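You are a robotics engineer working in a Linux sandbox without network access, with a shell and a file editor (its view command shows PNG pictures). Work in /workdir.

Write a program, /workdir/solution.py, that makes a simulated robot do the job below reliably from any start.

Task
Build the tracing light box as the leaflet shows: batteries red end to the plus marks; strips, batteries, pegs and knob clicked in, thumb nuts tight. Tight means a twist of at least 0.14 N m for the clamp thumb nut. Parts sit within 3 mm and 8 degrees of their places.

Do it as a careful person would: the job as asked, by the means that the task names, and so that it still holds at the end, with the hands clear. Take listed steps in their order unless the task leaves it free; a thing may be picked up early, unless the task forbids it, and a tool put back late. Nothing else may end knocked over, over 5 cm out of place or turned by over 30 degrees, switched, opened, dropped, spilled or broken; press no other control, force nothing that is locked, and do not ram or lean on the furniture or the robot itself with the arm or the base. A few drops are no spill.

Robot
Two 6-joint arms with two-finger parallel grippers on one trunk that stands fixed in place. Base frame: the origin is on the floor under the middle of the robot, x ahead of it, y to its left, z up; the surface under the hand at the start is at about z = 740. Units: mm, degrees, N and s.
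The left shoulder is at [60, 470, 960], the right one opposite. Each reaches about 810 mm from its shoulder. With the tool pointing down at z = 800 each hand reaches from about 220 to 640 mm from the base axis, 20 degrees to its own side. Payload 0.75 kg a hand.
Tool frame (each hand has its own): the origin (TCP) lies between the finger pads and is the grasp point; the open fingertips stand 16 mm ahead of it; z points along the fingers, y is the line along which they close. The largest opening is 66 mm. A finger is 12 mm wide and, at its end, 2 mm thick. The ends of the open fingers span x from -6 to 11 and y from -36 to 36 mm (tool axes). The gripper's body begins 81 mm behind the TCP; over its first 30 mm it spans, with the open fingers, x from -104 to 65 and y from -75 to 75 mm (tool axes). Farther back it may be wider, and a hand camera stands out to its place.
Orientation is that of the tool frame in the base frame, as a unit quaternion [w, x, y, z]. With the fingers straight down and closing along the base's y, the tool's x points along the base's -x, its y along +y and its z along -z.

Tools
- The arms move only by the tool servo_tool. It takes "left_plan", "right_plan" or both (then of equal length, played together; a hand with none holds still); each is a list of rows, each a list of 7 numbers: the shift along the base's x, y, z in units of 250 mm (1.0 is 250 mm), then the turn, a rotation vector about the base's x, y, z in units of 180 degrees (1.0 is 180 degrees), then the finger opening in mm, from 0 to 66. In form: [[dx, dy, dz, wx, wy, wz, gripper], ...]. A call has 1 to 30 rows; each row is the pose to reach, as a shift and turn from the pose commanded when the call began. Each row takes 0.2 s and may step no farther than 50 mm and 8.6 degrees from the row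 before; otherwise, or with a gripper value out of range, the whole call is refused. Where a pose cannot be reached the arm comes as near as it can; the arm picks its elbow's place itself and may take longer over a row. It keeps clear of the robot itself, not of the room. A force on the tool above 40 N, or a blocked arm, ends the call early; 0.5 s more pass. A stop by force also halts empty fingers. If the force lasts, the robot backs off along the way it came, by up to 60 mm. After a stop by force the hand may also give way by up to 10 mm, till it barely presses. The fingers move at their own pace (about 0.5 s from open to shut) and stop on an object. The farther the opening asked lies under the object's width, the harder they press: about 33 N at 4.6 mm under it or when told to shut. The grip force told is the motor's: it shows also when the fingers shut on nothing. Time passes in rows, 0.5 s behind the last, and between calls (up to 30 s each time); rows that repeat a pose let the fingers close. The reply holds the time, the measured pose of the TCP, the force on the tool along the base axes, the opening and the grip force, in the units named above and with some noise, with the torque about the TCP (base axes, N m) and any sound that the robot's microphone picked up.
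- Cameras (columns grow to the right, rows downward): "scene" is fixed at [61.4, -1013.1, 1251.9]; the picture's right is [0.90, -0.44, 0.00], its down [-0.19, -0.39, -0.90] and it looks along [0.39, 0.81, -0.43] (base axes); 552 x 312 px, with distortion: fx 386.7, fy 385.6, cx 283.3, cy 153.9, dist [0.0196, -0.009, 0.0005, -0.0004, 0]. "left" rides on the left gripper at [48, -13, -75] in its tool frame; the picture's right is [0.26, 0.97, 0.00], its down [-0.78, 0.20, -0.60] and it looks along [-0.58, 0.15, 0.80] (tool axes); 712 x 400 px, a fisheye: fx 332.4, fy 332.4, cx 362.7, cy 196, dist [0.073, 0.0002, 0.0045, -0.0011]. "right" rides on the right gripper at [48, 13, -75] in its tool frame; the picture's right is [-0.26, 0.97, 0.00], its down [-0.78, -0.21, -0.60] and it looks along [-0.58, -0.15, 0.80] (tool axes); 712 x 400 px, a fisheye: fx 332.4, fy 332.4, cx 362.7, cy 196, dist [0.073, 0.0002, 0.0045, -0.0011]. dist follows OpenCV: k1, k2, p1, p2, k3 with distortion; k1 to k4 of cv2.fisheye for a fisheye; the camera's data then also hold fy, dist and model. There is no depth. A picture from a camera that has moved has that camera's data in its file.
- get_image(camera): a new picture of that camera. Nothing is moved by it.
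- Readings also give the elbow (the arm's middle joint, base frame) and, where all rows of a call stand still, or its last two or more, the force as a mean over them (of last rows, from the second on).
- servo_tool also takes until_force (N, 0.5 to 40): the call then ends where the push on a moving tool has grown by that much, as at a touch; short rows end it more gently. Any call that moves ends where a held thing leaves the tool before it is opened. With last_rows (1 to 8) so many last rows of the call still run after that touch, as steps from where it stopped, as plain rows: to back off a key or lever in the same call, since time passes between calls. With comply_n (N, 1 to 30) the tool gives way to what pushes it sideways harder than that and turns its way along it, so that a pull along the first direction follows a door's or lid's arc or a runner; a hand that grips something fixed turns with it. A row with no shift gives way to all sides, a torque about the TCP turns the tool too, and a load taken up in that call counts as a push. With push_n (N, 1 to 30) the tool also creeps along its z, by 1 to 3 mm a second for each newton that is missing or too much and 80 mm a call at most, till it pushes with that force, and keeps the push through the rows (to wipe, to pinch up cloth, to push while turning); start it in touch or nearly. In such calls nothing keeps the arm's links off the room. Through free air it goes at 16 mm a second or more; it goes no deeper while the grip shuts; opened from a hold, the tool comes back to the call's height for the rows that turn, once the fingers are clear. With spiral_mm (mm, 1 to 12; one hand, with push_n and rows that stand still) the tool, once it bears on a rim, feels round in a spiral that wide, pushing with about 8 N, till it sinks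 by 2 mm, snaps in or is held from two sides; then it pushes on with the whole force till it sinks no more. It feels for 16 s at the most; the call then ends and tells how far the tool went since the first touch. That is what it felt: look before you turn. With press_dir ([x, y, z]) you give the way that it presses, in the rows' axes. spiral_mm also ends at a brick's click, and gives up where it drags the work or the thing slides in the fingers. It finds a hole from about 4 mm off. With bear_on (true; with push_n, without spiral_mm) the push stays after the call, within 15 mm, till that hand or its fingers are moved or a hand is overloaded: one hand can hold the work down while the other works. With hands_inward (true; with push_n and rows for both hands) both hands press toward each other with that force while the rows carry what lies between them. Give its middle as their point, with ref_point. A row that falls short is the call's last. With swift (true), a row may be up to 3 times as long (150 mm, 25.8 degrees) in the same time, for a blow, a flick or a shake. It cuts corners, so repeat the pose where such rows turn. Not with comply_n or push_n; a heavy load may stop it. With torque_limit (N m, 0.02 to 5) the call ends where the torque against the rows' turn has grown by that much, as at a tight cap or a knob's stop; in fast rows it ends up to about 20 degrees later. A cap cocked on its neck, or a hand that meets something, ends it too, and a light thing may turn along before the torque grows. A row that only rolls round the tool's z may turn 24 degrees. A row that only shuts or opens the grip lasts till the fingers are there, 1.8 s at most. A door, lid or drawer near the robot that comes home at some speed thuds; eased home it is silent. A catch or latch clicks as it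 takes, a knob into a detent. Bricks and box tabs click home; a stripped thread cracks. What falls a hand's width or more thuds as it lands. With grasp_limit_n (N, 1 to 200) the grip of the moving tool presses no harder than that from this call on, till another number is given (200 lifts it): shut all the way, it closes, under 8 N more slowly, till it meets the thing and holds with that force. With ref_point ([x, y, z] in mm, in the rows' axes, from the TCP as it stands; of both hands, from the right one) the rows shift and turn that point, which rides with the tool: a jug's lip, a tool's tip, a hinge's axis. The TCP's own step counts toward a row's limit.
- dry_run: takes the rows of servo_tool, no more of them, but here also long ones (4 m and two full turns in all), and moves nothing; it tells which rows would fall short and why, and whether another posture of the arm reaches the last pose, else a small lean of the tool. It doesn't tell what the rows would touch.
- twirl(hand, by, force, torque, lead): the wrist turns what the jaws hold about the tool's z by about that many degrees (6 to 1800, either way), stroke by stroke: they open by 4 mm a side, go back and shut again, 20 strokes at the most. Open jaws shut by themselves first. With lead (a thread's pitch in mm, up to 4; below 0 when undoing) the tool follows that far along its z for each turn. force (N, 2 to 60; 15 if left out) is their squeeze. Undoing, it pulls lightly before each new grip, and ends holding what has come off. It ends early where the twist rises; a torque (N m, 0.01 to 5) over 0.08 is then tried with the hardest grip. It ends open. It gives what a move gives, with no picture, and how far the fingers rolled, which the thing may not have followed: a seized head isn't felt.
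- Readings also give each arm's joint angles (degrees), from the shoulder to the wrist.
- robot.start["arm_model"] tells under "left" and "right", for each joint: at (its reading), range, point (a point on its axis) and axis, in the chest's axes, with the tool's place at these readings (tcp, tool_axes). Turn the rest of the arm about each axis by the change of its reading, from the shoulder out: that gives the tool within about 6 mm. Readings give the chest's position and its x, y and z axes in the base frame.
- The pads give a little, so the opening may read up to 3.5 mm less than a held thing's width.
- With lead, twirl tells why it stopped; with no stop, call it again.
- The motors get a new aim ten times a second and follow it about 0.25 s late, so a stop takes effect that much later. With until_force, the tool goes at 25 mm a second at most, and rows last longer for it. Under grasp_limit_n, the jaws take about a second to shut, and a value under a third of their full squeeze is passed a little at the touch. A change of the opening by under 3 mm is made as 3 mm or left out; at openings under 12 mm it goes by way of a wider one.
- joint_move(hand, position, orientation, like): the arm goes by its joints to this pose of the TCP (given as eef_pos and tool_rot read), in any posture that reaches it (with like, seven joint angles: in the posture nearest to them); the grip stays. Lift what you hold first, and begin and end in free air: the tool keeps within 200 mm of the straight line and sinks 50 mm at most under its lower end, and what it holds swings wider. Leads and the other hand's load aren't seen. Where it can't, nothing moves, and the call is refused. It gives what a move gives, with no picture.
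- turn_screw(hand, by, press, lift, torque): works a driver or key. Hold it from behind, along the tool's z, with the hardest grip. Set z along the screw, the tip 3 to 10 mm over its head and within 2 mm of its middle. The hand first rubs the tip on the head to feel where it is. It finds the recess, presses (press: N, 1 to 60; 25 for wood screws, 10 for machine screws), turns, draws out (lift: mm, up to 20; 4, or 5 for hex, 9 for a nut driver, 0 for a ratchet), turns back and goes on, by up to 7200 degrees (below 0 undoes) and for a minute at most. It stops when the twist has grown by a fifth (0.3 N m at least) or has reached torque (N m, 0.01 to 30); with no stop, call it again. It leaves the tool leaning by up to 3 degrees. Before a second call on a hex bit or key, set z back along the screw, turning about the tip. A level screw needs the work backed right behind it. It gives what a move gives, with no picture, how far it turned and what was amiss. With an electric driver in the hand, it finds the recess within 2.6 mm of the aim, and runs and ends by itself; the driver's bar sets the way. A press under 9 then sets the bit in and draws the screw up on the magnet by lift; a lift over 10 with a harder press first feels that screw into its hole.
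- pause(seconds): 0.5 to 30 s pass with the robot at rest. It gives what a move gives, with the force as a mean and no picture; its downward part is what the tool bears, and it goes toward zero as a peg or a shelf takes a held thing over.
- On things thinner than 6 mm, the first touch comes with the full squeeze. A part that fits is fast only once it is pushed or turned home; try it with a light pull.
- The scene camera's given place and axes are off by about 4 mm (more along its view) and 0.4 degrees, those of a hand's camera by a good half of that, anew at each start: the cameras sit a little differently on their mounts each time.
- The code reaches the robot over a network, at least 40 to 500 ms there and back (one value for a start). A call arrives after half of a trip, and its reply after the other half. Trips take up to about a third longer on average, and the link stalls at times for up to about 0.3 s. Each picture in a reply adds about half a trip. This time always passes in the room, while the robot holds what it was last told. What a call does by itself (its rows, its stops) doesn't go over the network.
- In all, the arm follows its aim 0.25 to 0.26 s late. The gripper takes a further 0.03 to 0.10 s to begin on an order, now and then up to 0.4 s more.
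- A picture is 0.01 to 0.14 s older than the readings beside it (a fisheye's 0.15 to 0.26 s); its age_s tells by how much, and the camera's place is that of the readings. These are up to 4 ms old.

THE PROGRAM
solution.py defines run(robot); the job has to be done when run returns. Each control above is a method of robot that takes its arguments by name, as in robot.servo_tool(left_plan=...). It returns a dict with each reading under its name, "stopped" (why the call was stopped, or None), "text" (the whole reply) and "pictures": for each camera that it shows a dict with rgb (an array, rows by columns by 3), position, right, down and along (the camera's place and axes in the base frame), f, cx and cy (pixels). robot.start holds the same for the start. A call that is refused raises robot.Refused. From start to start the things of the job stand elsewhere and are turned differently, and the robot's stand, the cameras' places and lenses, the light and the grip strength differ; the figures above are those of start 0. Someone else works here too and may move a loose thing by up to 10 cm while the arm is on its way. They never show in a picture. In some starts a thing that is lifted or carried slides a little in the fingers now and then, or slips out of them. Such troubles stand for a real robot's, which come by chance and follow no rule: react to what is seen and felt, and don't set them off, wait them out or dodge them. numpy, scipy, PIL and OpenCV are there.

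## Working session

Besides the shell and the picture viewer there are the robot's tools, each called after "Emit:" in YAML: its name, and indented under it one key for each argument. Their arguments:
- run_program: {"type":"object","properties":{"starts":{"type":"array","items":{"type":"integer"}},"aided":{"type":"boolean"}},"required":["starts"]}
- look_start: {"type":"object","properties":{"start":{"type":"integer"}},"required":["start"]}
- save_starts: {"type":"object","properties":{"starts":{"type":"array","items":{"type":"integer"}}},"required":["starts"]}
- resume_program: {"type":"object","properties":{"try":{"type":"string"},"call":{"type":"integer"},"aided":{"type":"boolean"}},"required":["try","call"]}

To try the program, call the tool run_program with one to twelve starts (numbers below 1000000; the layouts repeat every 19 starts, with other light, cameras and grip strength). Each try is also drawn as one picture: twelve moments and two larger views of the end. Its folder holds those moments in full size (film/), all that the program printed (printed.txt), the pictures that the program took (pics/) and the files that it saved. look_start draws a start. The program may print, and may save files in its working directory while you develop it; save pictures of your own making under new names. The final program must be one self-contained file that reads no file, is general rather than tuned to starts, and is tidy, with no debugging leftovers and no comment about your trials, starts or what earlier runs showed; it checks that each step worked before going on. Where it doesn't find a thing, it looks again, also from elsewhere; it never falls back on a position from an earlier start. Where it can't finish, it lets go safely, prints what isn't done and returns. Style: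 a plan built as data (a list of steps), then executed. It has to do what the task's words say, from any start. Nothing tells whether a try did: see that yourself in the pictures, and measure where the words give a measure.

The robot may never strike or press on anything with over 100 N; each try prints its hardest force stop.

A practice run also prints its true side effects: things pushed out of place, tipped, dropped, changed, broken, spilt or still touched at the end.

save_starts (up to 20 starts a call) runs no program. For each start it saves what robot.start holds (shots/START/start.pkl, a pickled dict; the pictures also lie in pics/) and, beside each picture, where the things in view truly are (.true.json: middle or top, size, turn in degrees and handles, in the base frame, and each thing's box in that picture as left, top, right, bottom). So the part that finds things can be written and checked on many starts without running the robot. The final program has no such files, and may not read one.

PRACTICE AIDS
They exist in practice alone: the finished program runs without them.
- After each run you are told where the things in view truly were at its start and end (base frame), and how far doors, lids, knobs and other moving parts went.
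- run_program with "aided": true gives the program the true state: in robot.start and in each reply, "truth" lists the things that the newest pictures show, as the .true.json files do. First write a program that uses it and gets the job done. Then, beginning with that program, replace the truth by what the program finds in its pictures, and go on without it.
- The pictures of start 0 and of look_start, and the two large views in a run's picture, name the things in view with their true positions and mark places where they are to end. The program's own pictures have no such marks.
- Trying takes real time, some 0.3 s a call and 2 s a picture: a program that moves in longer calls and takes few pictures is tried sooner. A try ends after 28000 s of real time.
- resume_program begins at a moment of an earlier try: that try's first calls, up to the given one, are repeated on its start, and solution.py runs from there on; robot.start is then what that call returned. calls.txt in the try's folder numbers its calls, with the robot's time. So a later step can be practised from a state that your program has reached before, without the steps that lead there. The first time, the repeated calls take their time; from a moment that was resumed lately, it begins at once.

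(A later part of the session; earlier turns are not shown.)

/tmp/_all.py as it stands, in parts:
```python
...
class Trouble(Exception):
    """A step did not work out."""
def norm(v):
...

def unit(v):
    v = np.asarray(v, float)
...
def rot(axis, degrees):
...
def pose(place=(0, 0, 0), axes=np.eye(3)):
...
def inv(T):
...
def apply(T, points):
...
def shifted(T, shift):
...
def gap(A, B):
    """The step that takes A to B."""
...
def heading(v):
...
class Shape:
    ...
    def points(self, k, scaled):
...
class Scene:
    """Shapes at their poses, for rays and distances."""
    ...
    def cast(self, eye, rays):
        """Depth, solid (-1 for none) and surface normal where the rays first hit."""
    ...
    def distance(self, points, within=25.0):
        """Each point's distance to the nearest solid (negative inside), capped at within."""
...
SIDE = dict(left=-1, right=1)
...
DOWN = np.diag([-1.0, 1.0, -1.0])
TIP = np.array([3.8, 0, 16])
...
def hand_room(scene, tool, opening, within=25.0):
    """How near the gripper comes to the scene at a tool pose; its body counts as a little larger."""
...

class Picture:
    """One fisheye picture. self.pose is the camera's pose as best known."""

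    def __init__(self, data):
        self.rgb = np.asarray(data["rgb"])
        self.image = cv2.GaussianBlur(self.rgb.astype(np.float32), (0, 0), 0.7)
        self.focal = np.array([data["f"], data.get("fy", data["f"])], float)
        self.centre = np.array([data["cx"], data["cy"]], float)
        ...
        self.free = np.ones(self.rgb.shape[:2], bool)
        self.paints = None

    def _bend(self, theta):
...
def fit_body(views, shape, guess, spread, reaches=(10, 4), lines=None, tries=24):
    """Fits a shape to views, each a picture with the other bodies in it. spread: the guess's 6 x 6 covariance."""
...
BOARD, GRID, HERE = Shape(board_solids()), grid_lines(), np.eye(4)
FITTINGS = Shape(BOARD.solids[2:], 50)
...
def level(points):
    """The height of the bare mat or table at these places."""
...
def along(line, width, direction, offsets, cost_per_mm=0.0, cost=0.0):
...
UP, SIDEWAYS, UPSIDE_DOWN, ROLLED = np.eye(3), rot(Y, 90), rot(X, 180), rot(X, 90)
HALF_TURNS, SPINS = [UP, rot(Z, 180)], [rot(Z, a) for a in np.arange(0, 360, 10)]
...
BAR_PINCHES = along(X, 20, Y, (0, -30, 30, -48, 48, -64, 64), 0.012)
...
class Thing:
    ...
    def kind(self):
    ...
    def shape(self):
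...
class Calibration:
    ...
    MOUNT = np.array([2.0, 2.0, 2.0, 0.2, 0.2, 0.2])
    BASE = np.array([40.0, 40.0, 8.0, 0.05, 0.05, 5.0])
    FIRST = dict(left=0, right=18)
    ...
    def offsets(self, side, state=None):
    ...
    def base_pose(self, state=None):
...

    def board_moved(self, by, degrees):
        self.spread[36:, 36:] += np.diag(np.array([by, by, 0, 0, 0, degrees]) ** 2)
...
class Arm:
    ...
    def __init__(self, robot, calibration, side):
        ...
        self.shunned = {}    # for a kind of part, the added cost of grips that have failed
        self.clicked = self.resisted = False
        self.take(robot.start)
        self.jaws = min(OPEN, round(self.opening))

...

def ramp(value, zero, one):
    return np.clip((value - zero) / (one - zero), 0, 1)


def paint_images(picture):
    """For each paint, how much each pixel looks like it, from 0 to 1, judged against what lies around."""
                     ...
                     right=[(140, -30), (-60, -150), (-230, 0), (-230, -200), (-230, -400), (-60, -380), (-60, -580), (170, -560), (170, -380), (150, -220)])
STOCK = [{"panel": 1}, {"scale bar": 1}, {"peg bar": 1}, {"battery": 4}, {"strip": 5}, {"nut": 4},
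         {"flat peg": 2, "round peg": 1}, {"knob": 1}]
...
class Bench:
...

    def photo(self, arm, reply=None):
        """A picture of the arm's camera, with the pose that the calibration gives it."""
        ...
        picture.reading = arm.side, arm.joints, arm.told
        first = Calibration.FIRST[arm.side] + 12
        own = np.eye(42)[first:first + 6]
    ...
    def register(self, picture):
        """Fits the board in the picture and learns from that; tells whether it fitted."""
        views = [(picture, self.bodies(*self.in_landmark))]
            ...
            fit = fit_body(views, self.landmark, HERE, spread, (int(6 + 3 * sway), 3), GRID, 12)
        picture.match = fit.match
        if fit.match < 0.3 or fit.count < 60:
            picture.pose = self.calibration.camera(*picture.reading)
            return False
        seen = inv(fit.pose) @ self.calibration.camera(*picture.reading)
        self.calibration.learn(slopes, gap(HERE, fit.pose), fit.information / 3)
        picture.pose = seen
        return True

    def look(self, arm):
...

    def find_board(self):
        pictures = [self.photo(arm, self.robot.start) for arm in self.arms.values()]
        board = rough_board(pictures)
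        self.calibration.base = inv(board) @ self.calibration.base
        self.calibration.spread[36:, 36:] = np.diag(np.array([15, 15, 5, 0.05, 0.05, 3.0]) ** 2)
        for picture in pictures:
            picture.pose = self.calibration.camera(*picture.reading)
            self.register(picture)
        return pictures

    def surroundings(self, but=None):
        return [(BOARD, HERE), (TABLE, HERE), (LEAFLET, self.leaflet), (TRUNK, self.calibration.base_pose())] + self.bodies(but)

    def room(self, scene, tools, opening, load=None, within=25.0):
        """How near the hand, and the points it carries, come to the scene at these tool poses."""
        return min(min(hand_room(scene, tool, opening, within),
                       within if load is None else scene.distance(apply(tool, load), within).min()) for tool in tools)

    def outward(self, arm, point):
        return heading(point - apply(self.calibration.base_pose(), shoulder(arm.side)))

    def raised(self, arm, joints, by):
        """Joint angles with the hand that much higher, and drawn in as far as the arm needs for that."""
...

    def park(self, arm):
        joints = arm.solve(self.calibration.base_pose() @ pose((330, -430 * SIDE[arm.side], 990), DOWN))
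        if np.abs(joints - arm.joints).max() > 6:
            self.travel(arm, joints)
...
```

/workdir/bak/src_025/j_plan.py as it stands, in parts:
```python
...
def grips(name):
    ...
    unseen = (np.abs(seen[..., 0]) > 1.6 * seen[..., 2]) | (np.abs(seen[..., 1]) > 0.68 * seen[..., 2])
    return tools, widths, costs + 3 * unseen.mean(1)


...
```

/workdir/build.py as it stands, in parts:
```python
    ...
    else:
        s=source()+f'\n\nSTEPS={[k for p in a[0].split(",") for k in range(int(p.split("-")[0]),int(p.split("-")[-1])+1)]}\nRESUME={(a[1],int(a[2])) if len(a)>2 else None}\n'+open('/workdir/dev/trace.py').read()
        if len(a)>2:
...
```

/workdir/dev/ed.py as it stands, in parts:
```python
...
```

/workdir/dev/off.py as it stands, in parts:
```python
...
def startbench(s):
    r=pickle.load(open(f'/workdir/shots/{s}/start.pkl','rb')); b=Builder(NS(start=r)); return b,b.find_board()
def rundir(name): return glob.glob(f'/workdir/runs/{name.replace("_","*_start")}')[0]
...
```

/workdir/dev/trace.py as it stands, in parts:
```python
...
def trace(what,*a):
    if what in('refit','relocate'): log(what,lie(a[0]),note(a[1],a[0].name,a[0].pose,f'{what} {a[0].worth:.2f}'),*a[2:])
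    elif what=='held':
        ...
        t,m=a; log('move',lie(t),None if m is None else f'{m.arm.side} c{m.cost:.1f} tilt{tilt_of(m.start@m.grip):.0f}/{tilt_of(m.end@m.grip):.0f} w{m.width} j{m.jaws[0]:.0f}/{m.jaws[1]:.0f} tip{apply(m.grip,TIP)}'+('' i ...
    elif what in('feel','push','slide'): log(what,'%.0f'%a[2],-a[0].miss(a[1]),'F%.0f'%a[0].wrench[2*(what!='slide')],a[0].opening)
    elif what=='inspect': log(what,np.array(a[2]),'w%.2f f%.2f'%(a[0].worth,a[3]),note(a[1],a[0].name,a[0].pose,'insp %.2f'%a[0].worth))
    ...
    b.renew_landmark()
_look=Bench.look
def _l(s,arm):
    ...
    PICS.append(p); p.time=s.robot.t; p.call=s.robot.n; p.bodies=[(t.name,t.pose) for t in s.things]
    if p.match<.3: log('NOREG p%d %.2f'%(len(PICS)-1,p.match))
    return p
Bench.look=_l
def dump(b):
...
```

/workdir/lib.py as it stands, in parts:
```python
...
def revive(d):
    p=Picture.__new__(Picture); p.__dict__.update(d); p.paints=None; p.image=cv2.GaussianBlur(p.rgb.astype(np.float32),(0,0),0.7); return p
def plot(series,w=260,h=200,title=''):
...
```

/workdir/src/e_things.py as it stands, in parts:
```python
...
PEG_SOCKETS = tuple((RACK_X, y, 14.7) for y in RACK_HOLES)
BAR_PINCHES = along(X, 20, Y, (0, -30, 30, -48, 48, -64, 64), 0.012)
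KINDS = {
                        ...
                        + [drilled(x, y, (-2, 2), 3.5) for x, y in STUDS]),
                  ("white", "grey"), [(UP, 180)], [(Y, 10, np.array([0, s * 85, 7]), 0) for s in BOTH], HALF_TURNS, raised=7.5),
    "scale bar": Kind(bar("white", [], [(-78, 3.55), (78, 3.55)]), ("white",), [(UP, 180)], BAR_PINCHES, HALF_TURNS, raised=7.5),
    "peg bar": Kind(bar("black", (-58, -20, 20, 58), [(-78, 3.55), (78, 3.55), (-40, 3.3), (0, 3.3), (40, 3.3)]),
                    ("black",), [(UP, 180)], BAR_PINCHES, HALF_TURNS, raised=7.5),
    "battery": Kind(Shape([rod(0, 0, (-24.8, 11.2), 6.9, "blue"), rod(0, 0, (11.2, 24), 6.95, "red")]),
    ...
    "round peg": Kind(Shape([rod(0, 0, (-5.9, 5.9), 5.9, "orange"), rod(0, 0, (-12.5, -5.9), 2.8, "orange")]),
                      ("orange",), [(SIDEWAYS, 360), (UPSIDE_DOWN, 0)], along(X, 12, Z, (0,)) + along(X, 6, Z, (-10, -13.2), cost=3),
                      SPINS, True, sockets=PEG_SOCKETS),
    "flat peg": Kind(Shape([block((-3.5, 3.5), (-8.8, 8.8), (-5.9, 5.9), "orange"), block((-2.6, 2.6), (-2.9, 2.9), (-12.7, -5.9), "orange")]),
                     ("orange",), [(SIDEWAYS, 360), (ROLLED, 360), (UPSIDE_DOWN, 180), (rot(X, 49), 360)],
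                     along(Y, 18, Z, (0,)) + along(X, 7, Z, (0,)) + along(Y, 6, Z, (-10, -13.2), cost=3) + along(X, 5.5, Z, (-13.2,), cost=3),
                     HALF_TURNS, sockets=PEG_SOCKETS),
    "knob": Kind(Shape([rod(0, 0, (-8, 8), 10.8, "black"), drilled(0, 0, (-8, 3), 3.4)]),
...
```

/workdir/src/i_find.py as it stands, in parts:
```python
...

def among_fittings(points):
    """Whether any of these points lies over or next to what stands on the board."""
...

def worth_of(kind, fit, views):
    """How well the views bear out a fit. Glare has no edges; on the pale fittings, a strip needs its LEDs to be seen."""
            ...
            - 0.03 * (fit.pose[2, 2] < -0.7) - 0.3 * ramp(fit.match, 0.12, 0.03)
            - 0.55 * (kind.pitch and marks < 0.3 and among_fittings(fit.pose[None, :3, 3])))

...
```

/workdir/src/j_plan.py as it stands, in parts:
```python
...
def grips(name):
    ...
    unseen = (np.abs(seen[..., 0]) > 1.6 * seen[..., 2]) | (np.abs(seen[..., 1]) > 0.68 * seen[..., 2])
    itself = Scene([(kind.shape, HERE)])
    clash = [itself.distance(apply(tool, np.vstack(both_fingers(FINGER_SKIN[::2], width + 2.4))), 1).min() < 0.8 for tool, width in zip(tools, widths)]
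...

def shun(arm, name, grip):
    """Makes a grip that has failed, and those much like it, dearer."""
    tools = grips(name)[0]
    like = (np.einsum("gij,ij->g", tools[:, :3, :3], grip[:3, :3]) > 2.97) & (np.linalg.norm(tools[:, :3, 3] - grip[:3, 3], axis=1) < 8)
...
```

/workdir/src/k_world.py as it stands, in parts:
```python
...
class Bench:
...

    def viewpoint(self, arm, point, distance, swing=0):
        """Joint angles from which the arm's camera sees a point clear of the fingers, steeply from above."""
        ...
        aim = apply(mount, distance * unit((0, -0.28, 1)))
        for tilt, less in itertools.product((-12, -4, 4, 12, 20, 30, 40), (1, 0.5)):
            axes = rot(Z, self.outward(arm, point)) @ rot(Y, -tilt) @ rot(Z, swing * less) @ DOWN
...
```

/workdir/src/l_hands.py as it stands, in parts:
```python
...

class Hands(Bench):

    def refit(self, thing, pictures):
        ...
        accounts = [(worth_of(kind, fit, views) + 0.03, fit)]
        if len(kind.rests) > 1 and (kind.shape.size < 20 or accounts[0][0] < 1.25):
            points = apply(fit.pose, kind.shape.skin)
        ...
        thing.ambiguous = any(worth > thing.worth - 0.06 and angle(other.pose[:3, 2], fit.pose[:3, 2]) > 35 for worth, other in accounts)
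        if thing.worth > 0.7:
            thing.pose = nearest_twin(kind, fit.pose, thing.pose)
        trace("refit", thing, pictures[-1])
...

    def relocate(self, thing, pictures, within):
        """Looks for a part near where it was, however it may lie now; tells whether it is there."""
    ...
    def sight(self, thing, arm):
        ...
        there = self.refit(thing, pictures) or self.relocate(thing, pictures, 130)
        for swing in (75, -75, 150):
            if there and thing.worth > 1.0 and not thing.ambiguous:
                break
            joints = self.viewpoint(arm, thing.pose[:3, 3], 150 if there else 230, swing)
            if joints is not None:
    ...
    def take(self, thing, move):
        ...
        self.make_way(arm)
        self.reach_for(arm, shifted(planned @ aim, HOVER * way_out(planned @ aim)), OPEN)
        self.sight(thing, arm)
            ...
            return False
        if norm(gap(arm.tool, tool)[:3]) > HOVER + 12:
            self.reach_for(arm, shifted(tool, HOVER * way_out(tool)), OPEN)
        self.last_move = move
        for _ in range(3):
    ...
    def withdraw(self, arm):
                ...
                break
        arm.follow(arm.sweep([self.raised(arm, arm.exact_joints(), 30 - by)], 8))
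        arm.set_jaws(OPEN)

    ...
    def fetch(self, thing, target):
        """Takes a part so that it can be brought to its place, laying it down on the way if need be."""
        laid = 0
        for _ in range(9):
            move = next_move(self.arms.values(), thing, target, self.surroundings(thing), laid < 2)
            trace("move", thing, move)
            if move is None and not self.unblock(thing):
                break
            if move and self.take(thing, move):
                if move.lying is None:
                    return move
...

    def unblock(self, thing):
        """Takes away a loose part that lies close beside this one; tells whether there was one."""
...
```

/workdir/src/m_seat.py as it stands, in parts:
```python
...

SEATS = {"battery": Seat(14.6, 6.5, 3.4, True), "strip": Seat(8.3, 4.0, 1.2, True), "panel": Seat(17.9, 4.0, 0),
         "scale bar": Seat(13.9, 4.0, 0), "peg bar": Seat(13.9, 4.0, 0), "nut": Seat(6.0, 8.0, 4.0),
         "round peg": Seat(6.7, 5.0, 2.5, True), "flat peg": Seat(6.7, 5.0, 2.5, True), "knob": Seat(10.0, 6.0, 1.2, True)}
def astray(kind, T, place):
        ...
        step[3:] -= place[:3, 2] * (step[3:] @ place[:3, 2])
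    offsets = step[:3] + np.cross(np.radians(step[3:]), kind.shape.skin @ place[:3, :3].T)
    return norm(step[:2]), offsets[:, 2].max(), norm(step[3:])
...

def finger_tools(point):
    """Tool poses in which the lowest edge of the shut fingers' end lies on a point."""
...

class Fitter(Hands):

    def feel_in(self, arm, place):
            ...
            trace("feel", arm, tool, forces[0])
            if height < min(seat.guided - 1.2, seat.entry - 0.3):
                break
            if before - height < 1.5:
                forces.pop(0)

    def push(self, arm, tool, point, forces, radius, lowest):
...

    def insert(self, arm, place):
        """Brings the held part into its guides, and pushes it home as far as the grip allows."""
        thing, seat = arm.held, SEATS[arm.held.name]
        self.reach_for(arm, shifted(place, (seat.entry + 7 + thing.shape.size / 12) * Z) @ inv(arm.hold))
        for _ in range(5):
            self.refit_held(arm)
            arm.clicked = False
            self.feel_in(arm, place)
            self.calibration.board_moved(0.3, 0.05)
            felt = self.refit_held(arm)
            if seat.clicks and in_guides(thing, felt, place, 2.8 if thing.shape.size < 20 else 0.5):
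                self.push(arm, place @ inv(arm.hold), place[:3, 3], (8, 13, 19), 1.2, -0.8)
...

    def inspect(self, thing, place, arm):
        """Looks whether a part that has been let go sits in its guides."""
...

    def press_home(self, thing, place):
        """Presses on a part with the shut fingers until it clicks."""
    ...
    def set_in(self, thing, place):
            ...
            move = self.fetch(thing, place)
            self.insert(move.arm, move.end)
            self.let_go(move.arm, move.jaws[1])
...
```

```bash
cd /workdir; cat > /tmp/e.py <<'EOF'
from ed import *
# white balance
sub('d_see',"""class Picture:
    \"\"\"One fisheye picture. self.pose is the camera's pose as best known.\"\"\"

    def __init__(self, data):
        self.rgb = np.asarray(data["rgb"])
        self.image = cv2.GaussianBlur(self.rgb.astype(np.float32), (0, 0), 0.7)
""","""MAT_HUE = np.array([0.77, 1, 0.885])


def colour_cast(rgb):
    \"\"\"A camera's colour cast, judged by the green mat; None if it sees too little of that.\"\"\"
    pixels = cv2.blur(rgb, (5, 5))[::3, ::3].reshape(-1, 3).astype(float)
    r, g, b = pixels.T
    mat = (r + b < 1.8 * g) & (r < 0.93 * g) & (g > 60) & (g < 230)
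    return np.median(pixels[mat] / g[mat, None], axis=0) / MAT_HUE if mat.sum() > 1500 else None


def balanced(rgb, cast):
    \"\"\"A picture without its colour cast; what is burnt out stays white.\"\"\"
    image = cv2.GaussianBlur(rgb.astype(np.float32), (0, 0), 0.7)
    share = ramp(image.min(2, keepdims=True), 252, 200)
    return np.minimum(image * (1 + share * (1 / cast - 1)), 255).astype(np.float32)


class Picture:
    \"\"\"One fisheye picture. self.pose is the camera's pose as best known.\"\"\"

    def __init__(self, data, cast):
        self.rgb = np.asarray(data["rgb"])
        own = colour_cast(self.rgb)
        self.cast = cast if own is None else own
        self.image = balanced(self.rgb, self.cast)
""")
sub('i_find',"""def ramp(value, zero, one):
    return np.clip((value - zero) / (one - zero), 0, 1)


""","")
sub('a_base',"""def unit(v):""","""def ramp(value, zero, one):
    return np.clip((value - zero) / (one - zero), 0, 1)


def unit(v):""")
sub('g_arm',"""        self.clicked = self.resisted = False
""","""        self.clicked = self.resisted = False
        self.cast = np.ones(3)
""")
between('k_world',"    def photo(self","        first = Calibration.FIRST","""    def photo(self, arm):
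        \"\"\"A picture of the arm's camera, with the pose that the calibration gives it.\"\"\"
        reply = self.robot.get_image(camera=arm.side)
        arm.listen(reply)
        picture = Picture(reply["pictures"][arm.side], arm.cast)
        picture.reading, arm.cast = (arm.side, arm.joints, arm.told), picture.cast
""")
between('k_world',"    def find_board(self):","    def surroundings(","""    def find_board(self):
        \"\"\"Finds the board by its mat, from where the hands are, or else from lookouts high above the table.\"\"\"
        pictures = []
        for lookout in (None, *LOOKOUTS):
            for arm in self.arms.values():
                if lookout:
                    self.park(arm, lookout)
                pictures.append(self.photo(arm))
            for picture in pictures:
                picture.pose = self.calibration.camera(*picture.reading)
            board = rough_board(pictures)
            if board is not None:
                self.calibration.base = inv(board) @ self.calibration.base_pose()
                self.calibration.forget_board()
                for picture in pictures:
                    picture.pose = self.calibration.camera(*picture.reading)
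                    self.register(picture)
                if all(picture.registered for picture in pictures[-2:]):
                    return [picture for picture in pictures if picture.registered]
        raise Trouble("the board cannot be found")

""")
sub('k_world',"""        picture.match = fit.match
        if fit.match < 0.3 or fit.count < 60:
            picture.pose = self.calibration.camera(*picture.reading)
            return False
""","""        picture.registered = fit.match > 0.3 and fit.count > 60
        trace("register", picture, fit)
        if not picture.registered:
            picture.pose = self.calibration.camera(*picture.reading)
            return
""")
sub('k_world',"""        picture.pose = seen
        return True
""","""        picture.pose = seen
""")
sub('k_world','"""Fits the board in the picture and learns from that; tells whether it fitted."""','"""Fits the board in the picture and learns from that."""')
sub('d_see',"        self.paints = None\n","        self.paints, self.reading, self.registered = None, None, False\n")
between('k_world',"    def park(self, arm):","        if np.abs(joints","""    def park(self, arm, place=(330, 430, 990)):
        \"\"\"Takes the hand to a place on its own side, given from the robot's base.\"\"\"
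        joints = arm.solve(self.calibration.base_pose() @ pose(np.multiply(place, (1, -SIDE[arm.side], 1)), DOWN))
""")
sub('k_world',"STOCK = [","LOOKOUTS = [(330, 260, 1040), (400, 190, 1000), (260, 200, 1040)]\nSTOCK = [")
sub('f_rig',"""    def board_moved(self""","""    def forget_board(self):
        \"\"\"From now on the board is known only as well as its mat gives it.\"\"\"
        self.state[36:], self.spread[36:], self.spread[:, 36:] = 0, 0, 0
        self.spread[36:, 36:] = np.diag(self.BASE ** 2)

    def board_moved(self""")
sub('f_rig',"BASE = np.array([40.0, 40.0, 8.0, 0.05, 0.05, 5.0])","BASE = np.array([15.0, 15.0, 5.0, 0.05, 0.05, 3.0])")
# dev
sub('dev/trace',"    if what in('refit','relocate')","""    if what=='register':
        a[0].match=a[1].match
        if not a[0].registered: log('NOREG p%d %.2f n%d'%(PICS.index(a[0]) if a[0] in PICS else -1,a[1].match,a[1].count))
    elif what in('refit','relocate')""")
sub('dev/trace',"_look=Bench.look","_look=Bench.photo")
sub('dev/trace',"    if p.match<.3: log('NOREG p%d %.2f'%(len(PICS)-1,p.match))\n","    p.match=0\n")
sub('dev/trace',"Bench.look=_l","Bench.photo=_l")
sub('dev/off',"b=Builder(NS(start=r)); return b,b.find_board()","b=Builder(NS(start=r,get_image=lambda camera:r)); b.park=lambda *a:None; return b,b.find_board()")
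sub('./lib',"p.image=cv2.GaussianBlur(p.rgb.astype(np.float32),(0,0),0.7); return p","c=colour_cast(p.rgb); p.image=balanced(p.rgb,d.get('cast',np.ones(3)) if c is None else c); return p")
EOF
./py /tmp/e.py; cat > /tmp/t14.py <<'EOF'
from off import *
import lib
lib.trace=trace
def tr(what,*a):
    if what=='register': a[0].match=a[1].match
lib.trace=tr
for s in sorted(int(d) for d in os.listdir('/workdir/shots')):
    t0=time.time()
    try:
        b,ps=startbench(s); B=inv(b.calibration.base_pose()); print(s,B[:3,3].round(0),'%.1f'%heading(B[:,0]),[round(p.match,2) for p in ps],[p.cast[::2].round(2).tolist() for p in ps[:2]],'%.1fs'%(time.time()-t0))
    except Trouble as e: print(s,e)
EOF
./py /tmp/t14.py
```

```text
0 [500. -55. 749.] 0.9 [0.5, 0.51] [[1.02, 0.98], [1.0, 1.01]] 0.6s
1 [505. -18. 749.] -1.3 [0.48, 0.45] [[0.97, 1.01], [0.99, 1.02]] 0.6s
2 [553. -10. 748.] -0.2 [0.49, 0.44] [[1.02, 1.0], [1.0, 1.02]] 0.6s
3 [503.  88. 749.] 0.4 [0.51, 0.56] [[0.97, 1.03], [1.01, 1.01]] 0.7s
4 [554.  37. 749.] -0.6 [0.46, 0.49] [[1.0, 0.99], [0.99, 0.99]] 0.6s
5 [506. -57. 749.] -0.1 [0.48, 0.55] [[1.09, 0.97], [0.99, 0.99]] 0.6s
6 [506.  88. 750.] 0.6 [0.56, 0.65] [[1.01, 1.0], [1.04, 0.98]] 0.6s
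7 [504.  88. 749.] -1.0 [0.51, 0.52] [[0.98, 1.03], [0.99, 1.0]] 0.7s
8 [556.  45. 749.] 1.0 [0.44, 0.5] [[1.01, 0.99], [1.01, 1.0]] 0.6s
9 [504. 135. 749.] -0.9 [0.41, 0.54] [[1.02, 0.99], [1.11, 0.96]] 0.6s
10 [508. -10. 751.] 0.3 [0.46, 0.48] [[0.97, 1.02], [1.05, 0.99]] 0.6s
11 [551.  92. 744.] 0.5 [0.41, 0.56] [[0.96, 1.0], [1.04, 0.99]] 0.6s
12 [508.  89. 749.] 0.8 [0.54, 0.57] [[1.0, 1.02], [1.0, 1.0]] 0.7s
13 [508.  38. 749.] -1.8 [0.44, 0.59] [[1.04, 0.98], [1.02, 0.95]] 0.7s
14 [561.  32. 752.] -1.4 [0.51, 0.46] [[0.96, 1.01], [1.03, 0.98]] 0.7s
15 [500.  94. 747.] 1.3 [0.43, 0.51] [[1.01, 0.98], [1.03, 0.98]] 0.6s
16 [555.  40. 752.] 1.2 [0.46, 0.46] [[0.99, 1.0], [1.0, 1.01]] 0.7s
17 [502.  95. 749.] 1.2 [0.53, 0.5] [[1.02, 1.0], [1.05, 0.97]] 0.6s
18 [505. -16. 749.] -0.6 [0.46, 0.56] [[1.02, 1.01], [1.05, 0.98]] 0.6s
53 [497.  94. 746.] 1.4 [0.5, 0.57] [[0.88, 1.12], [0.97, 1.01]] 0.6s
```

```bash
cd /workdir; cat > /tmp/e.py <<'EOF'
from ed import *
# flat ground
between('i_find',"def among_fittings(points):","def worth_of(","""def off_fittings(points):
    \"\"\"How far these points stay from what stands on the board, seen from above; below 0 if any lies over it.\"\"\"
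    return Scene([(FITTINGS, HERE)]).distance(np.c_[points[:, :2], level(points) + 2], 5).min()


def on_flat_ground(kind, T):
    \"\"\"Whether a part at this pose has nothing but level mat or table under it.\"\"\"
    small = kind.shape.size < 20
    outline = apply(T, kind.shape.skin * (0.9 if small else 1.1))
    return not kind.raised and np.ptp(level(outline)) == 0 and off_fittings(outline) > (-1 if small else 2)


""")
sub('i_find',"among_fittings(fit.pose[None, :3, 3])","off_fittings(fit.pose[None, :3, 3]) < 2")
# hover
sub('l_hands',"""    def relocate(self""","""    def over(self, arm, tool):
        \"\"\"The lowest pose over a grip at which the hand has room to open wide.\"\"\"
        scene = Scene(self.surroundings())
        poses = [shifted(tool, height * way_out(tool)) for height in HOVER + np.arange(0, 50, 7)]
        return max(poses, key=lambda T: (arm.solve(T, 0) is not None, hand_room(scene, T, OPEN, 7)))

    def relocate(self""")
sub('l_hands',"self.reach_for(arm, shifted(planned @ aim, HOVER * way_out(planned @ aim)), OPEN)","self.reach_for(arm, self.over(arm, planned @ aim), OPEN)")
sub('l_hands',"""        if norm(gap(arm.tool, tool)[:3]) > HOVER + 12:
            self.reach_for(arm, shifted(tool, HOVER * way_out(tool)), OPEN)
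""","""        if norm(arm.miss(self.over(arm, tool))) > 15:
            self.reach_for(arm, self.over(arm, tool), OPEN)
""")
sub('l_hands',"""        arm.follow(arm.sweep([self.raised(arm, arm.exact_joints(), 30 - by)], 8))
""","""        scene, steps = Scene(self.surroundings()), [self.raised(arm, arm.exact_joints(), rise - by) for rise in range(30, 80, 8)]
        arm.follow(arm.sweep([max(steps, key=lambda joints: hand_room(scene, arm.tool_at(joints), OPEN, 5))], 8))
""")
# strips without LEDs in sight
sub('l_hands',"""        if len(kind.rests) > 1 and (kind.shape.size < 20 or accounts[0][0] < 1.25):""",
"""        if len(kind.rests) > 1 and (kind.shape.size < 20 or accounts[0][0] < 1.25 or kind.pitch and marked(kind, fit.pose, views) < 0.3):""")
sub('l_hands',"""        if thing.worth > 0.7:
""","""        thing.ambiguous |= kind.pitch > 0 and marked(kind, fit.pose, views) < 0.3
        if thing.worth > 0.7:
""")
sub('l_hands',"        for swing in (75, -75, 150):\n","        for swing, tilt in SIDE_VIEWS:\n")
sub('l_hands',"150 if there else 230, swing)","150 if there else 230, swing, tilt)")
sub('k_world',"def viewpoint(self, arm, point, distance, swing=0):","def viewpoint(self, arm, point, distance, swing=0, least_tilt=-12):")
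sub('k_world',"itertools.product((-12, -4, 4, 12, 20, 30, 40), (1, 0.5))","itertools.product(range(least_tilt, 45, 8), (1, 0.5))")
sub('k_world',"STOCK = [","SIDE_VIEWS = [(75, -12), (-75, -12), (0, 12), (150, -12)]    # the hand's swing and tilt\nSTOCK = [")
# seats
sub('m_seat','"panel": Seat(17.9, 4.0, 0)','"panel": Seat(17.9, 9.0, 0)')
sub('m_seat','"scale bar": Seat(13.9, 4.0, 0), "peg bar": Seat(13.9, 4.0, 0)','"scale bar": Seat(13.9, 7.0, 0), "peg bar": Seat(13.9, 7.0, 0)')
between('m_seat',"    offsets = step[:3] + np.cross","def finger_tools","""    offsets = np.cross(np.radians(step[3:]), kind.shape.skin @ place[:3, :3].T)
    turn = norm(step[3:]) if kind.shape.size < 20 else np.degrees(np.linalg.norm(offsets, axis=1).max() / kind.shape.size)
    return norm(step[:2]), step[2] + offsets[:, 2].max(), turn


def in_guides(thing, T, place, slack=0.5):
    beside, above, turn = astray(thing.kind, T, place)
    return (beside < (1.6 if thing.name == "nut" else 2.5) and above < SEATS[thing.name].guided + slack
            and turn < (10 if thing.shape.size < 20 else 6.5))


""")
sub('m_seat',"""            if height < min(seat.guided - 1.2, seat.entry - 0.3):
                break
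            if before - height < 1.5:
                forces.pop(0)
""","""            if before - height < 1.5:
                forces = forces[1:] if height > min(seat.guided - 1.2, seat.entry - 0.3) else []
""")
sub('m_seat',"in_guides(thing, felt, place, 2.8 if thing.shape.size < 20 else 0.5)","in_guides(thing, felt, place, 2.8)")
sub('m_seat',"""        for _ in range(5):
            self.refit_held(arm)
""","""        for _ in range(5):
            if arm.opening < width - 5:
                raise Trouble(f"the {thing.name} has turned over in the fingers")
            self.refit_held(arm)
""")
sub('m_seat',"def insert(self, arm, place):","def insert(self, move):")
sub('m_seat',"""        thing, seat = arm.held, SEATS[arm.held.name]
        self.reach_for""","""        arm, place, width = move.arm, move.end, move.width
        thing, seat = arm.held, SEATS[arm.held.name]
        self.reach_for""")
sub('m_seat',"self.insert(move.arm, move.end)","self.insert(move)")
sub('n_nuts',"self.insert(move.arm, move.end)","self.insert(move)")
between('m_seat',"    def inspect(self","    def press_home","""    def sits(self, thing, place, pictures):
        \"\"\"Whether the pictures show a part in its guides.\"\"\"
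        views = [(picture, [(BOARD, HERE)] + self.bodies(thing)) for picture in pictures]
        rest, lean = 0 if thing.clicked else SEATS[thing.name].rest, min(60 / thing.shape.size, 3)
        home = fit_body(views, thing.shape, shifted(place, rest * Z), lying_spread(1.2, 2, lean, lean), (14, 6, 3), None, 40)
        other = fit_body(views, thing.shape, thing.pose, lying_spread(1.2, 2, 4, 4), (14, 6, 3), None, 40)
        fit = other if other.match > home.match + 0.05 else home
        thing.pose, thing.worth = fit.pose, worth_of(thing.kind, fit, views)
        trace("inspect", thing, pictures[-1], astray(thing.kind, fit.pose, place), fit.match)
        return thing.worth > 0.6 and in_guides(thing, fit.pose, place)

    def inspect(self, thing, place, arm):
        \"\"\"Makes sure that a part that has been let go sits in its guides; in doubt it looks from other sides too.\"\"\"
        pictures = []
        for side_view in [None] + SIDE_VIEWS[:2]:
            joints = self.viewpoint(arm, place[:3, 3], 130 + thing.shape.size / 2, *side_view) if side_view else None
            if joints is not None:
                self.travel(arm, joints, OPEN)
            pictures.append(self.look(arm))
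            thing.clicked |= SEATS[thing.name].clicks and arm.clicked
            if self.sits(thing, place, pictures) or thing.clicked:
                return
        raise Trouble(f"the {thing.name} does not sit in its place")

""")
# bars on their sides, no shank grips
sub('e_things',"BAR_PINCHES = along(X, 20, Y, (0, -30, 30, -48, 48, -64, 64), 0.012)","BAR_RESTS = [(UP, 180), (SIDEWAYS, 360)]\nBAR_PINCHES = along(X, 20, Y, (0, -30, 30, -48, 48, -64, 64), 0.012) + along(Z, 8, Y, (0, -48, 48), 0.012)")
sub('e_things','("white",), [(UP, 180)], BAR_PINCHES','("white",), BAR_RESTS, BAR_PINCHES')
sub('e_things','("black",), [(UP, 180)], BAR_PINCHES','("black",), BAR_RESTS, BAR_PINCHES')
sub('e_things'," + along(X, 6, Z, (-10, -13.2), cost=3),\n                      SPINS",", SPINS")
sub('e_things'," + along(Y, 6, Z, (-10, -13.2), cost=3) + along(X, 5.5, Z, (-13.2,), cost=3),\n                     HALF_TURNS",", HALF_TURNS")
between('j_plan',"    itself = Scene([(kind.shape, HERE)])","\n\ndef shun","    return tools, widths, costs + 3 * unseen.mean(1)\n")
# drag
s=open('/workdir/src/m_seat.py').read(); i=s.index('def finger_tools'); j=s.index('class Fitter'); ft=s[i:j]
open('/workdir/src/m_seat.py','w').write(s[:i]+s[j:])
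sub('l_hands',"class Hands(Bench):",ft+"class Hands(Bench):")
sub('l_hands',"""    def unblock(self, thing):""","""    def drag_clear(self, thing):
        \"\"\"Drags a part away from what it lies against, the shut fingers on top of it; tells whether there is a way to.\"\"\"
        others = self.surroundings(thing)
        standing, outline = Scene([(FITTINGS, HERE)] + others[2:]), apply(thing.pose, thing.shape.skin)

        def room(shift):
            return standing.distance(outline + shift, 16).min()
        shifts = [length * rot(Z, a) @ X for length in (14, 22, 30) for a in range(0, 360, 15)]
        shifts = [shift for shift in shifts if (level(outline + 1.3 * shift) == level(outline)).all()
                  and min(room(u * shift) for u in (0.1, 0.25, 0.5, 0.75)) > min(room(0), 1) - 0.5]
        shift = max(shifts, key=room, default=np.zeros(3))
        if room(shift) < room(0) + 4 or room(0) > 10:
            return False
        point = np.r_[thing.pose[:2, 3], outline[:, 2].max()]
        arm, tool = best_tool(self.arms.values(), finger_tools(point), 0, others + [(shape, shifted(T, -shift)) for shape, T in others], shift)
        self.make_way(arm)
        self.reach_for(arm, shifted(tool, 20 * Z), 0)
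        self.look(arm)
        arm.glide(shifted(tool, 5 * Z), 5)
        arm.glide(shifted(tool, -1.5 * Z), 3)
        path = arm.leeway(np.array([shifted(tool, u * shift) for u in np.r_[0, 0, 0, eased(12), 1, 1]]))[0]
        arm.send(np.array(arm.leading(path, arm.joints)[0]) + arm.bend(path[-1], -5 * Z, apply(tool, TIP) + shift))
        trace("drag", arm, shifted(tool, shift), 5)
        self.let_go(arm, 0)
        thing.pose = shifted(thing.pose, shift)
        self.sight(thing, arm)
        return True

    def unblock(self, thing):""")
sub('l_hands',"""            if move is None and not self.unblock(thing):
                break
            if move and self.take(thing, move):
""","""            if (move is None or move.cost - move.onward > 7 or thing.setbacks) and drags < 2 and self.drag_clear(thing):
                drags += 1
            elif move is None:
                if not self.unblock(thing):
                    break
            elif self.take(thing, move):
""")
sub('l_hands',"        laid = 0\n        for _ in range(9):","        laid = drags = 0\n        for _ in range(10):")
sub('dev/trace',"what in('feel','push','slide')","what in('feel','push','slide','drag')")
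EOF
./py /tmp/e.py; sed -n '/def fetch/,/def move_aside/p' src/l_hands.py; grep -h " move " runs/02[56]*/log.txt | awk '{c="";on=0; for(i=1;i<=NF;i++){ if($i~/^c[0-9]/)c=substr($i,2); if($i~/^on[0-9]/) on=substr($i,3)} if(c-on>6) print}' | sed 's/  */ /g; s/\[ /[/g' | cut -c1-150 | grep -v "w6.0"
```

```text
    def fetch(self, thing, target):
        """Takes a part so that it can be brought to its place, laying it down on the way if need be."""
        laid = drags = 0
        for _ in range(10):
            move = next_move(self.arms.values(), thing, target, self.surroundings(thing), laid < 2)
            trace("move", thing, move)
            if (move is None or move.cost - move.onward > 7 or thing.setbacks) and drags < 2 and self.drag_clear(thing):
                drags += 1
            elif move is None:
                if not self.unblock(thing):
                    break
            elif self.take(thing, move):
                if move.lying is None:
                    return move
                self.lay(move)
                laid += 1
        thing.setbacks += 1
        raise Trouble(f"the {thing.name} cannot be taken")

    def move_aside(self, thing):
692#309 move strip [-99.2 -438.8 -4.2] t179 w1.25 right c38.8 tilt1/50 w12 j25/19 tip[0. 0. 1.] LAY[-160. -153.] t90 lean40 on32
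726#325 move strip [-156.7 -157.3 5.1] t93 w1.34 right c11.0 tilt4/52 w13 j26/20 tip[-0. -1. 0.] LAY[-160. -153.] t0 lean38 on4
732#327 move strip [-155.1 -158. 4.2] t179 w1.46 right c39.4 tilt9/51 w12 j25/19 tip[-0.2 0. 1. ] LAY[-160. -153.] t90 lean40 on32
736#329 move strip [-162.4 -164.1 3.5] t178 w1.42 right c39.9 tilt9/51 w12 j25/19 tip[-0.2 0. 1. ] LAY[-160. -153.] t90 lean40 on32
739#331 move strip [-156.2 -158.1 4.3] t176 w1.38 right c39.9 tilt8/51 w12 j25/19 tip[-0.2 0. 1. ] LAY[-160. -153.] t90 lean40 on32
770#347 move strip [-161.5 -163.1 5.5] t89 w1.35 right c11.1 tilt1/52 w13 j26/20 tip[-25. 1. 0.] LAY[-160. -153.] t0 lean38 on4
1654#661 move nut [148.5 57.5 0.5] t90 w1.10 left c8.9 tilt40/50 w13.0 j26/20 tip[2.5 0. 0. ] LAY[-152. 215.] t0 lean40 on0
1913#751 move round peg [-70.7 303. 5.5] t91 w1.29 left c7.3 tilt51/40 w12 j25/25 tip[0. -0.6 -0.8]
1977#775 move flat peg [149. -6.2 -3.7] t180 w1.14 left c17.2 tilt35/15 w18.0 j31/25 tip[-0.3 0. -0.4] LAY[-72. 303.] t90 lean40 on9
2017#792 move flat peg [-73.3 300.5 3.3] t90 w1.31 left c9.9 tilt45/45 w18.0 j31/31 tip[1.4 0. 1.4]
2331#932 move flat peg [-193.6 88.6 4.1] t91 w0.88 left c17.7 tilt11/10 w18.0 j40/31 tip[-2. 0. 0.3] LAY[-72. 303.] t90 lean0 on9
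2369#947 move flat peg [-72.7 302.1 3. ] t90 w1.26 left c10.2 tilt40/50 w18.0 j31/31 tip[1.5 0. 1.3]
628#302 move strip [-6. -424.1 -3.9] t90 w1.18 right c11.7 tilt1/52 w13 j20/20 tip[-25. -1. 0.] LAY[-136. -129.] t0 lean38 on3
1743#727 move round peg [-71.2 303.7 5.7] t92 w1.25 left c7.9 tilt52/40 w12 j25/25 tip[0. 0.3 0.4]
1858#780 move flat peg [-72.9 303.3 3.4] t91 w1.32 left c9.8 tilt46/45 w18.0 j31/31 tip[1.4 0. 1.4]
1911#802 move flat peg [-161.7 42.3 4.2] t90 w0.98 left c19.9 tilt20/20 w18.0 j38/31 tip[0.5 0. 0.2] LAY[-72. 303.] t90 lean0 on9
1991#839 move flat peg [-161.6 41.8 3.5] t90 w0.98 left c19.9 tilt20/20 w18.0 j38/31 tip[0.5 0. 0.2] LAY[-72. 303.] t90 lean0 on9
2027#855 move flat peg [-72.5 302.1 3.9] t90 w1.32 left c9.5 tilt45/45 w18.0 j31/31 tip[1.4 0. 1.4]
2097#889 move knob [167.1 -242.5 -2. ] t102 w1.09 right c12.1 tilt42/50 w16 j29/23 tip[-2. 0. 0.] LAY[-40. -385.] t0 lean40 on0
679#318 move strip [220.1 -266.5 -3.6] t88 w1.09 right c46.4 tilt36/35 w13 j38/26 tip[-0.6 0.8 0. ] LAY[-120. -49.] t90 lean0 on31
712#333 move strip [-119.8 -48. 4.8] t92 w1.45 right c11.3 tilt2/52 w13 j26/20 tip[-25. -1. 0.] LAY[48. -289.] t0 lean38 on4
1703#682 move round peg [-211.4 -211.2 6. ] t91 w1.14 right c8.8 tilt46/45 w12 j25/25 tip[0. 0.4 0.4]
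1713#685 move round peg [-204.5 -208.4 5.6] t92 w1.18 right c8.9 tilt47/45 w12 j25/25 tip[0. 0.4 0.4]
1817#734 move flat peg [-72.1 301.3 3.5] t91 w1.27 left c9.7 tilt46/45 w18.0 j31/31 tip[1.4 0. 1.4]
2077#856 move flat peg [-71.9 299.7 3.8] t90 w1.31 left c10.6 tilt45/45 w18.0 j31/31 tip[1.4 0. 1.4]
614#299 move strip [166.3 -370.9 -3.7] t88 w1.18 right c12.6 tilt10/53 w13 j26/20 tip[-0.3 2. 0. ] LAY[-160. -145.] t0 lean38 on1
1642#694 move round peg [-104.5 215.1 5.4] t90 w1.32 left c7.2 tilt50/40 w12 j25/25 tip[0. -0.6 -0.8]
1702#720 move flat peg [0.4 125.8 3.5] t90 w0.95 left c10.0 tilt40/50 w18.0 j31/31 tip[-1.5 0. 1.3]
1812#773 move flat peg [-104.5 214.6 3.5] t91 w1.30 left c9.8 tilt46/45 w18.0 j31/31 tip[1.4 0. 1.4]
1905#708 move flat peg [-179.5 98.2 3.8] t90 w0.97 left c9.7 tilt45/45 w18.0 j31/31 tip[-1.4 0. 1.4]
1977#732 move flat peg [-72. 302.5 3.2] t90 w1.30 left c9.8 tilt45/45 w18.0 j31/31 tip[1.4 0. 1.4]
2073#770 move flat peg [-72.1 302.4 3.8] t90 w0.64 left c8.7 tilt50/40 w18.0 j31/31 tip[1.3 0. 1.5]
2307#863 move flat peg [-179.2 98.3 3.5] t90 w0.69 left c9.3 tilt45/45 w18.0 j31/31 tip[1.4 0. 1.4]
2462#923 move flat peg [-179.2 98.4 3.6] t90 w0.80 left c9.4 tilt45/45 w18.0 j31/31 tip[-1.4 0. 1.4]
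2616#983 move flat peg [-179.3 98.3 3.6] t90 w0.78 left c9.3 tilt45/45 w18.0 j31/31 tip[1.4 0. 1.4]
1863#690 move round peg [-216.4 -225.4 5.4] t91 w1.17 left c9.1 tilt32/60 w12 j25/25 tip[0. -1.7 1. ]
1873#693 move round peg [-203.5 -226.4 5. ] t88 w1.33 left c9.0 tilt34/55 w12 j25/25 tip[0. -1.6 1.1]
1930#716 move flat peg [165.8 41.6 -0.2] t90 w1.14 left c24.3 tilt30/56 w7.0 j29/14 tip[0. 0.9 0.5] LAY[-72. 303.] t90 lean40 on10
1969#732 move flat peg [-71.9 308. 2.8] t90 w1.27 left c10.5 tilt40/50 w18.0 j31/31 tip[-1.5 0. 1.3]
2079#772 move flat peg [-71.7 302.9 3.2] t90 w1.33 left c9.4 tilt45/45 w18.0 j31/31 tip[1.4 0. 1.4]
1580#630 move round peg [-215.7 -292.8 6.1] t91 w0.94 right c8.4 tilt46/45 w12 j25/25 tip[0. 0.4 0.4]
1645#659 move round peg [68.4 27.3 48.4] t89 w1.34 left c7.4 tilt50/40 w12 j25/25 tip[0. -0.6 -0.8]
1728#691 move flat peg [-221.1 150.3 3.9] t88 w1.05 left c10.5 tilt38/50 w18.0 j31/31 tip[-0.4 0. 0.3]
1870#750 move flat peg [-10. 223.2 3.3] t89 w1.34 left c10.6 tilt44/45 w18.0 j31/31 tip[1.4 0. 1.4]
779#325 move strip [216.6 -345.1 -2.6] t2 w1.25 right c9.4 tilt19/20 w12 j29/25 tip[0.3 0. -0.9] LAY[32. -225.] t0 lean0 on3
790#328 move strip [216.6 -345.6 -2.6] t3 w1.45 right c10.8 tilt30/30 w12 j29/25 tip[0.5 0. -0.9] LAY[0. -313.] t0 lean0 on3
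1854#668 move round peg [-145.4 203.9 6.4] t90 w1.18 left c8.0 tilt45/45 w12 j25/25 tip[0. -0.7 -0.7]
1965#711 move round peg [-156.1 204.7 5.5] t92 w1.29 left c9.0 tilt32/60 w12 j25/25 tip[0. 0.9 -0.5]
2240#816 move flat peg [-152.7 214.5 3.5] t90 w1.35 left c8.8 tilt50/40 w18.0 j31/31 tip[1.3 0. 1.5]
1639#665 move round peg [-134.8 -114.6 5.5] t90 w1.35 left c7.6 tilt30/60 w12 j25/25 tip[0. 0.9 -0.5]
1756#723 move flat peg [-22.8 157. 3.9] t91 w0.92 left c18.7 tilt21/20 w18.0 j34/31 tip[1.9 0. 0.7] LAY[-72. 303.] t90 lean0 on9
1806#750 move flat peg [-71.5 304.2 3.5] t90 w1.34 left c9.0 tilt50/40 w18.0 j31/31 tip[1.3 0. 1.5]
848#338 move strip [66.2 -438.4 -2.1] t178 w1.36 right c41.4 tilt3/50 w12 j25/19 tip[-0.1 0. 1. ] LAY[-160. -153.] t90 lean40 on35
852#340 move strip [40.7 -431.9 0.8] t174 w1.31 right c41.4 tilt6/51 w12 j25/19 tip[-0.2 0. 1. ] LAY[-160. -153.] t90 lean40 on35
856#342 move strip [65.3 -438.7 -3.6] t85 w1.33 right c8.3 tilt5/52 w13 j26/20 tip[0. 1. 0.] LAY[0. -361.] t0 lean38 on1
```

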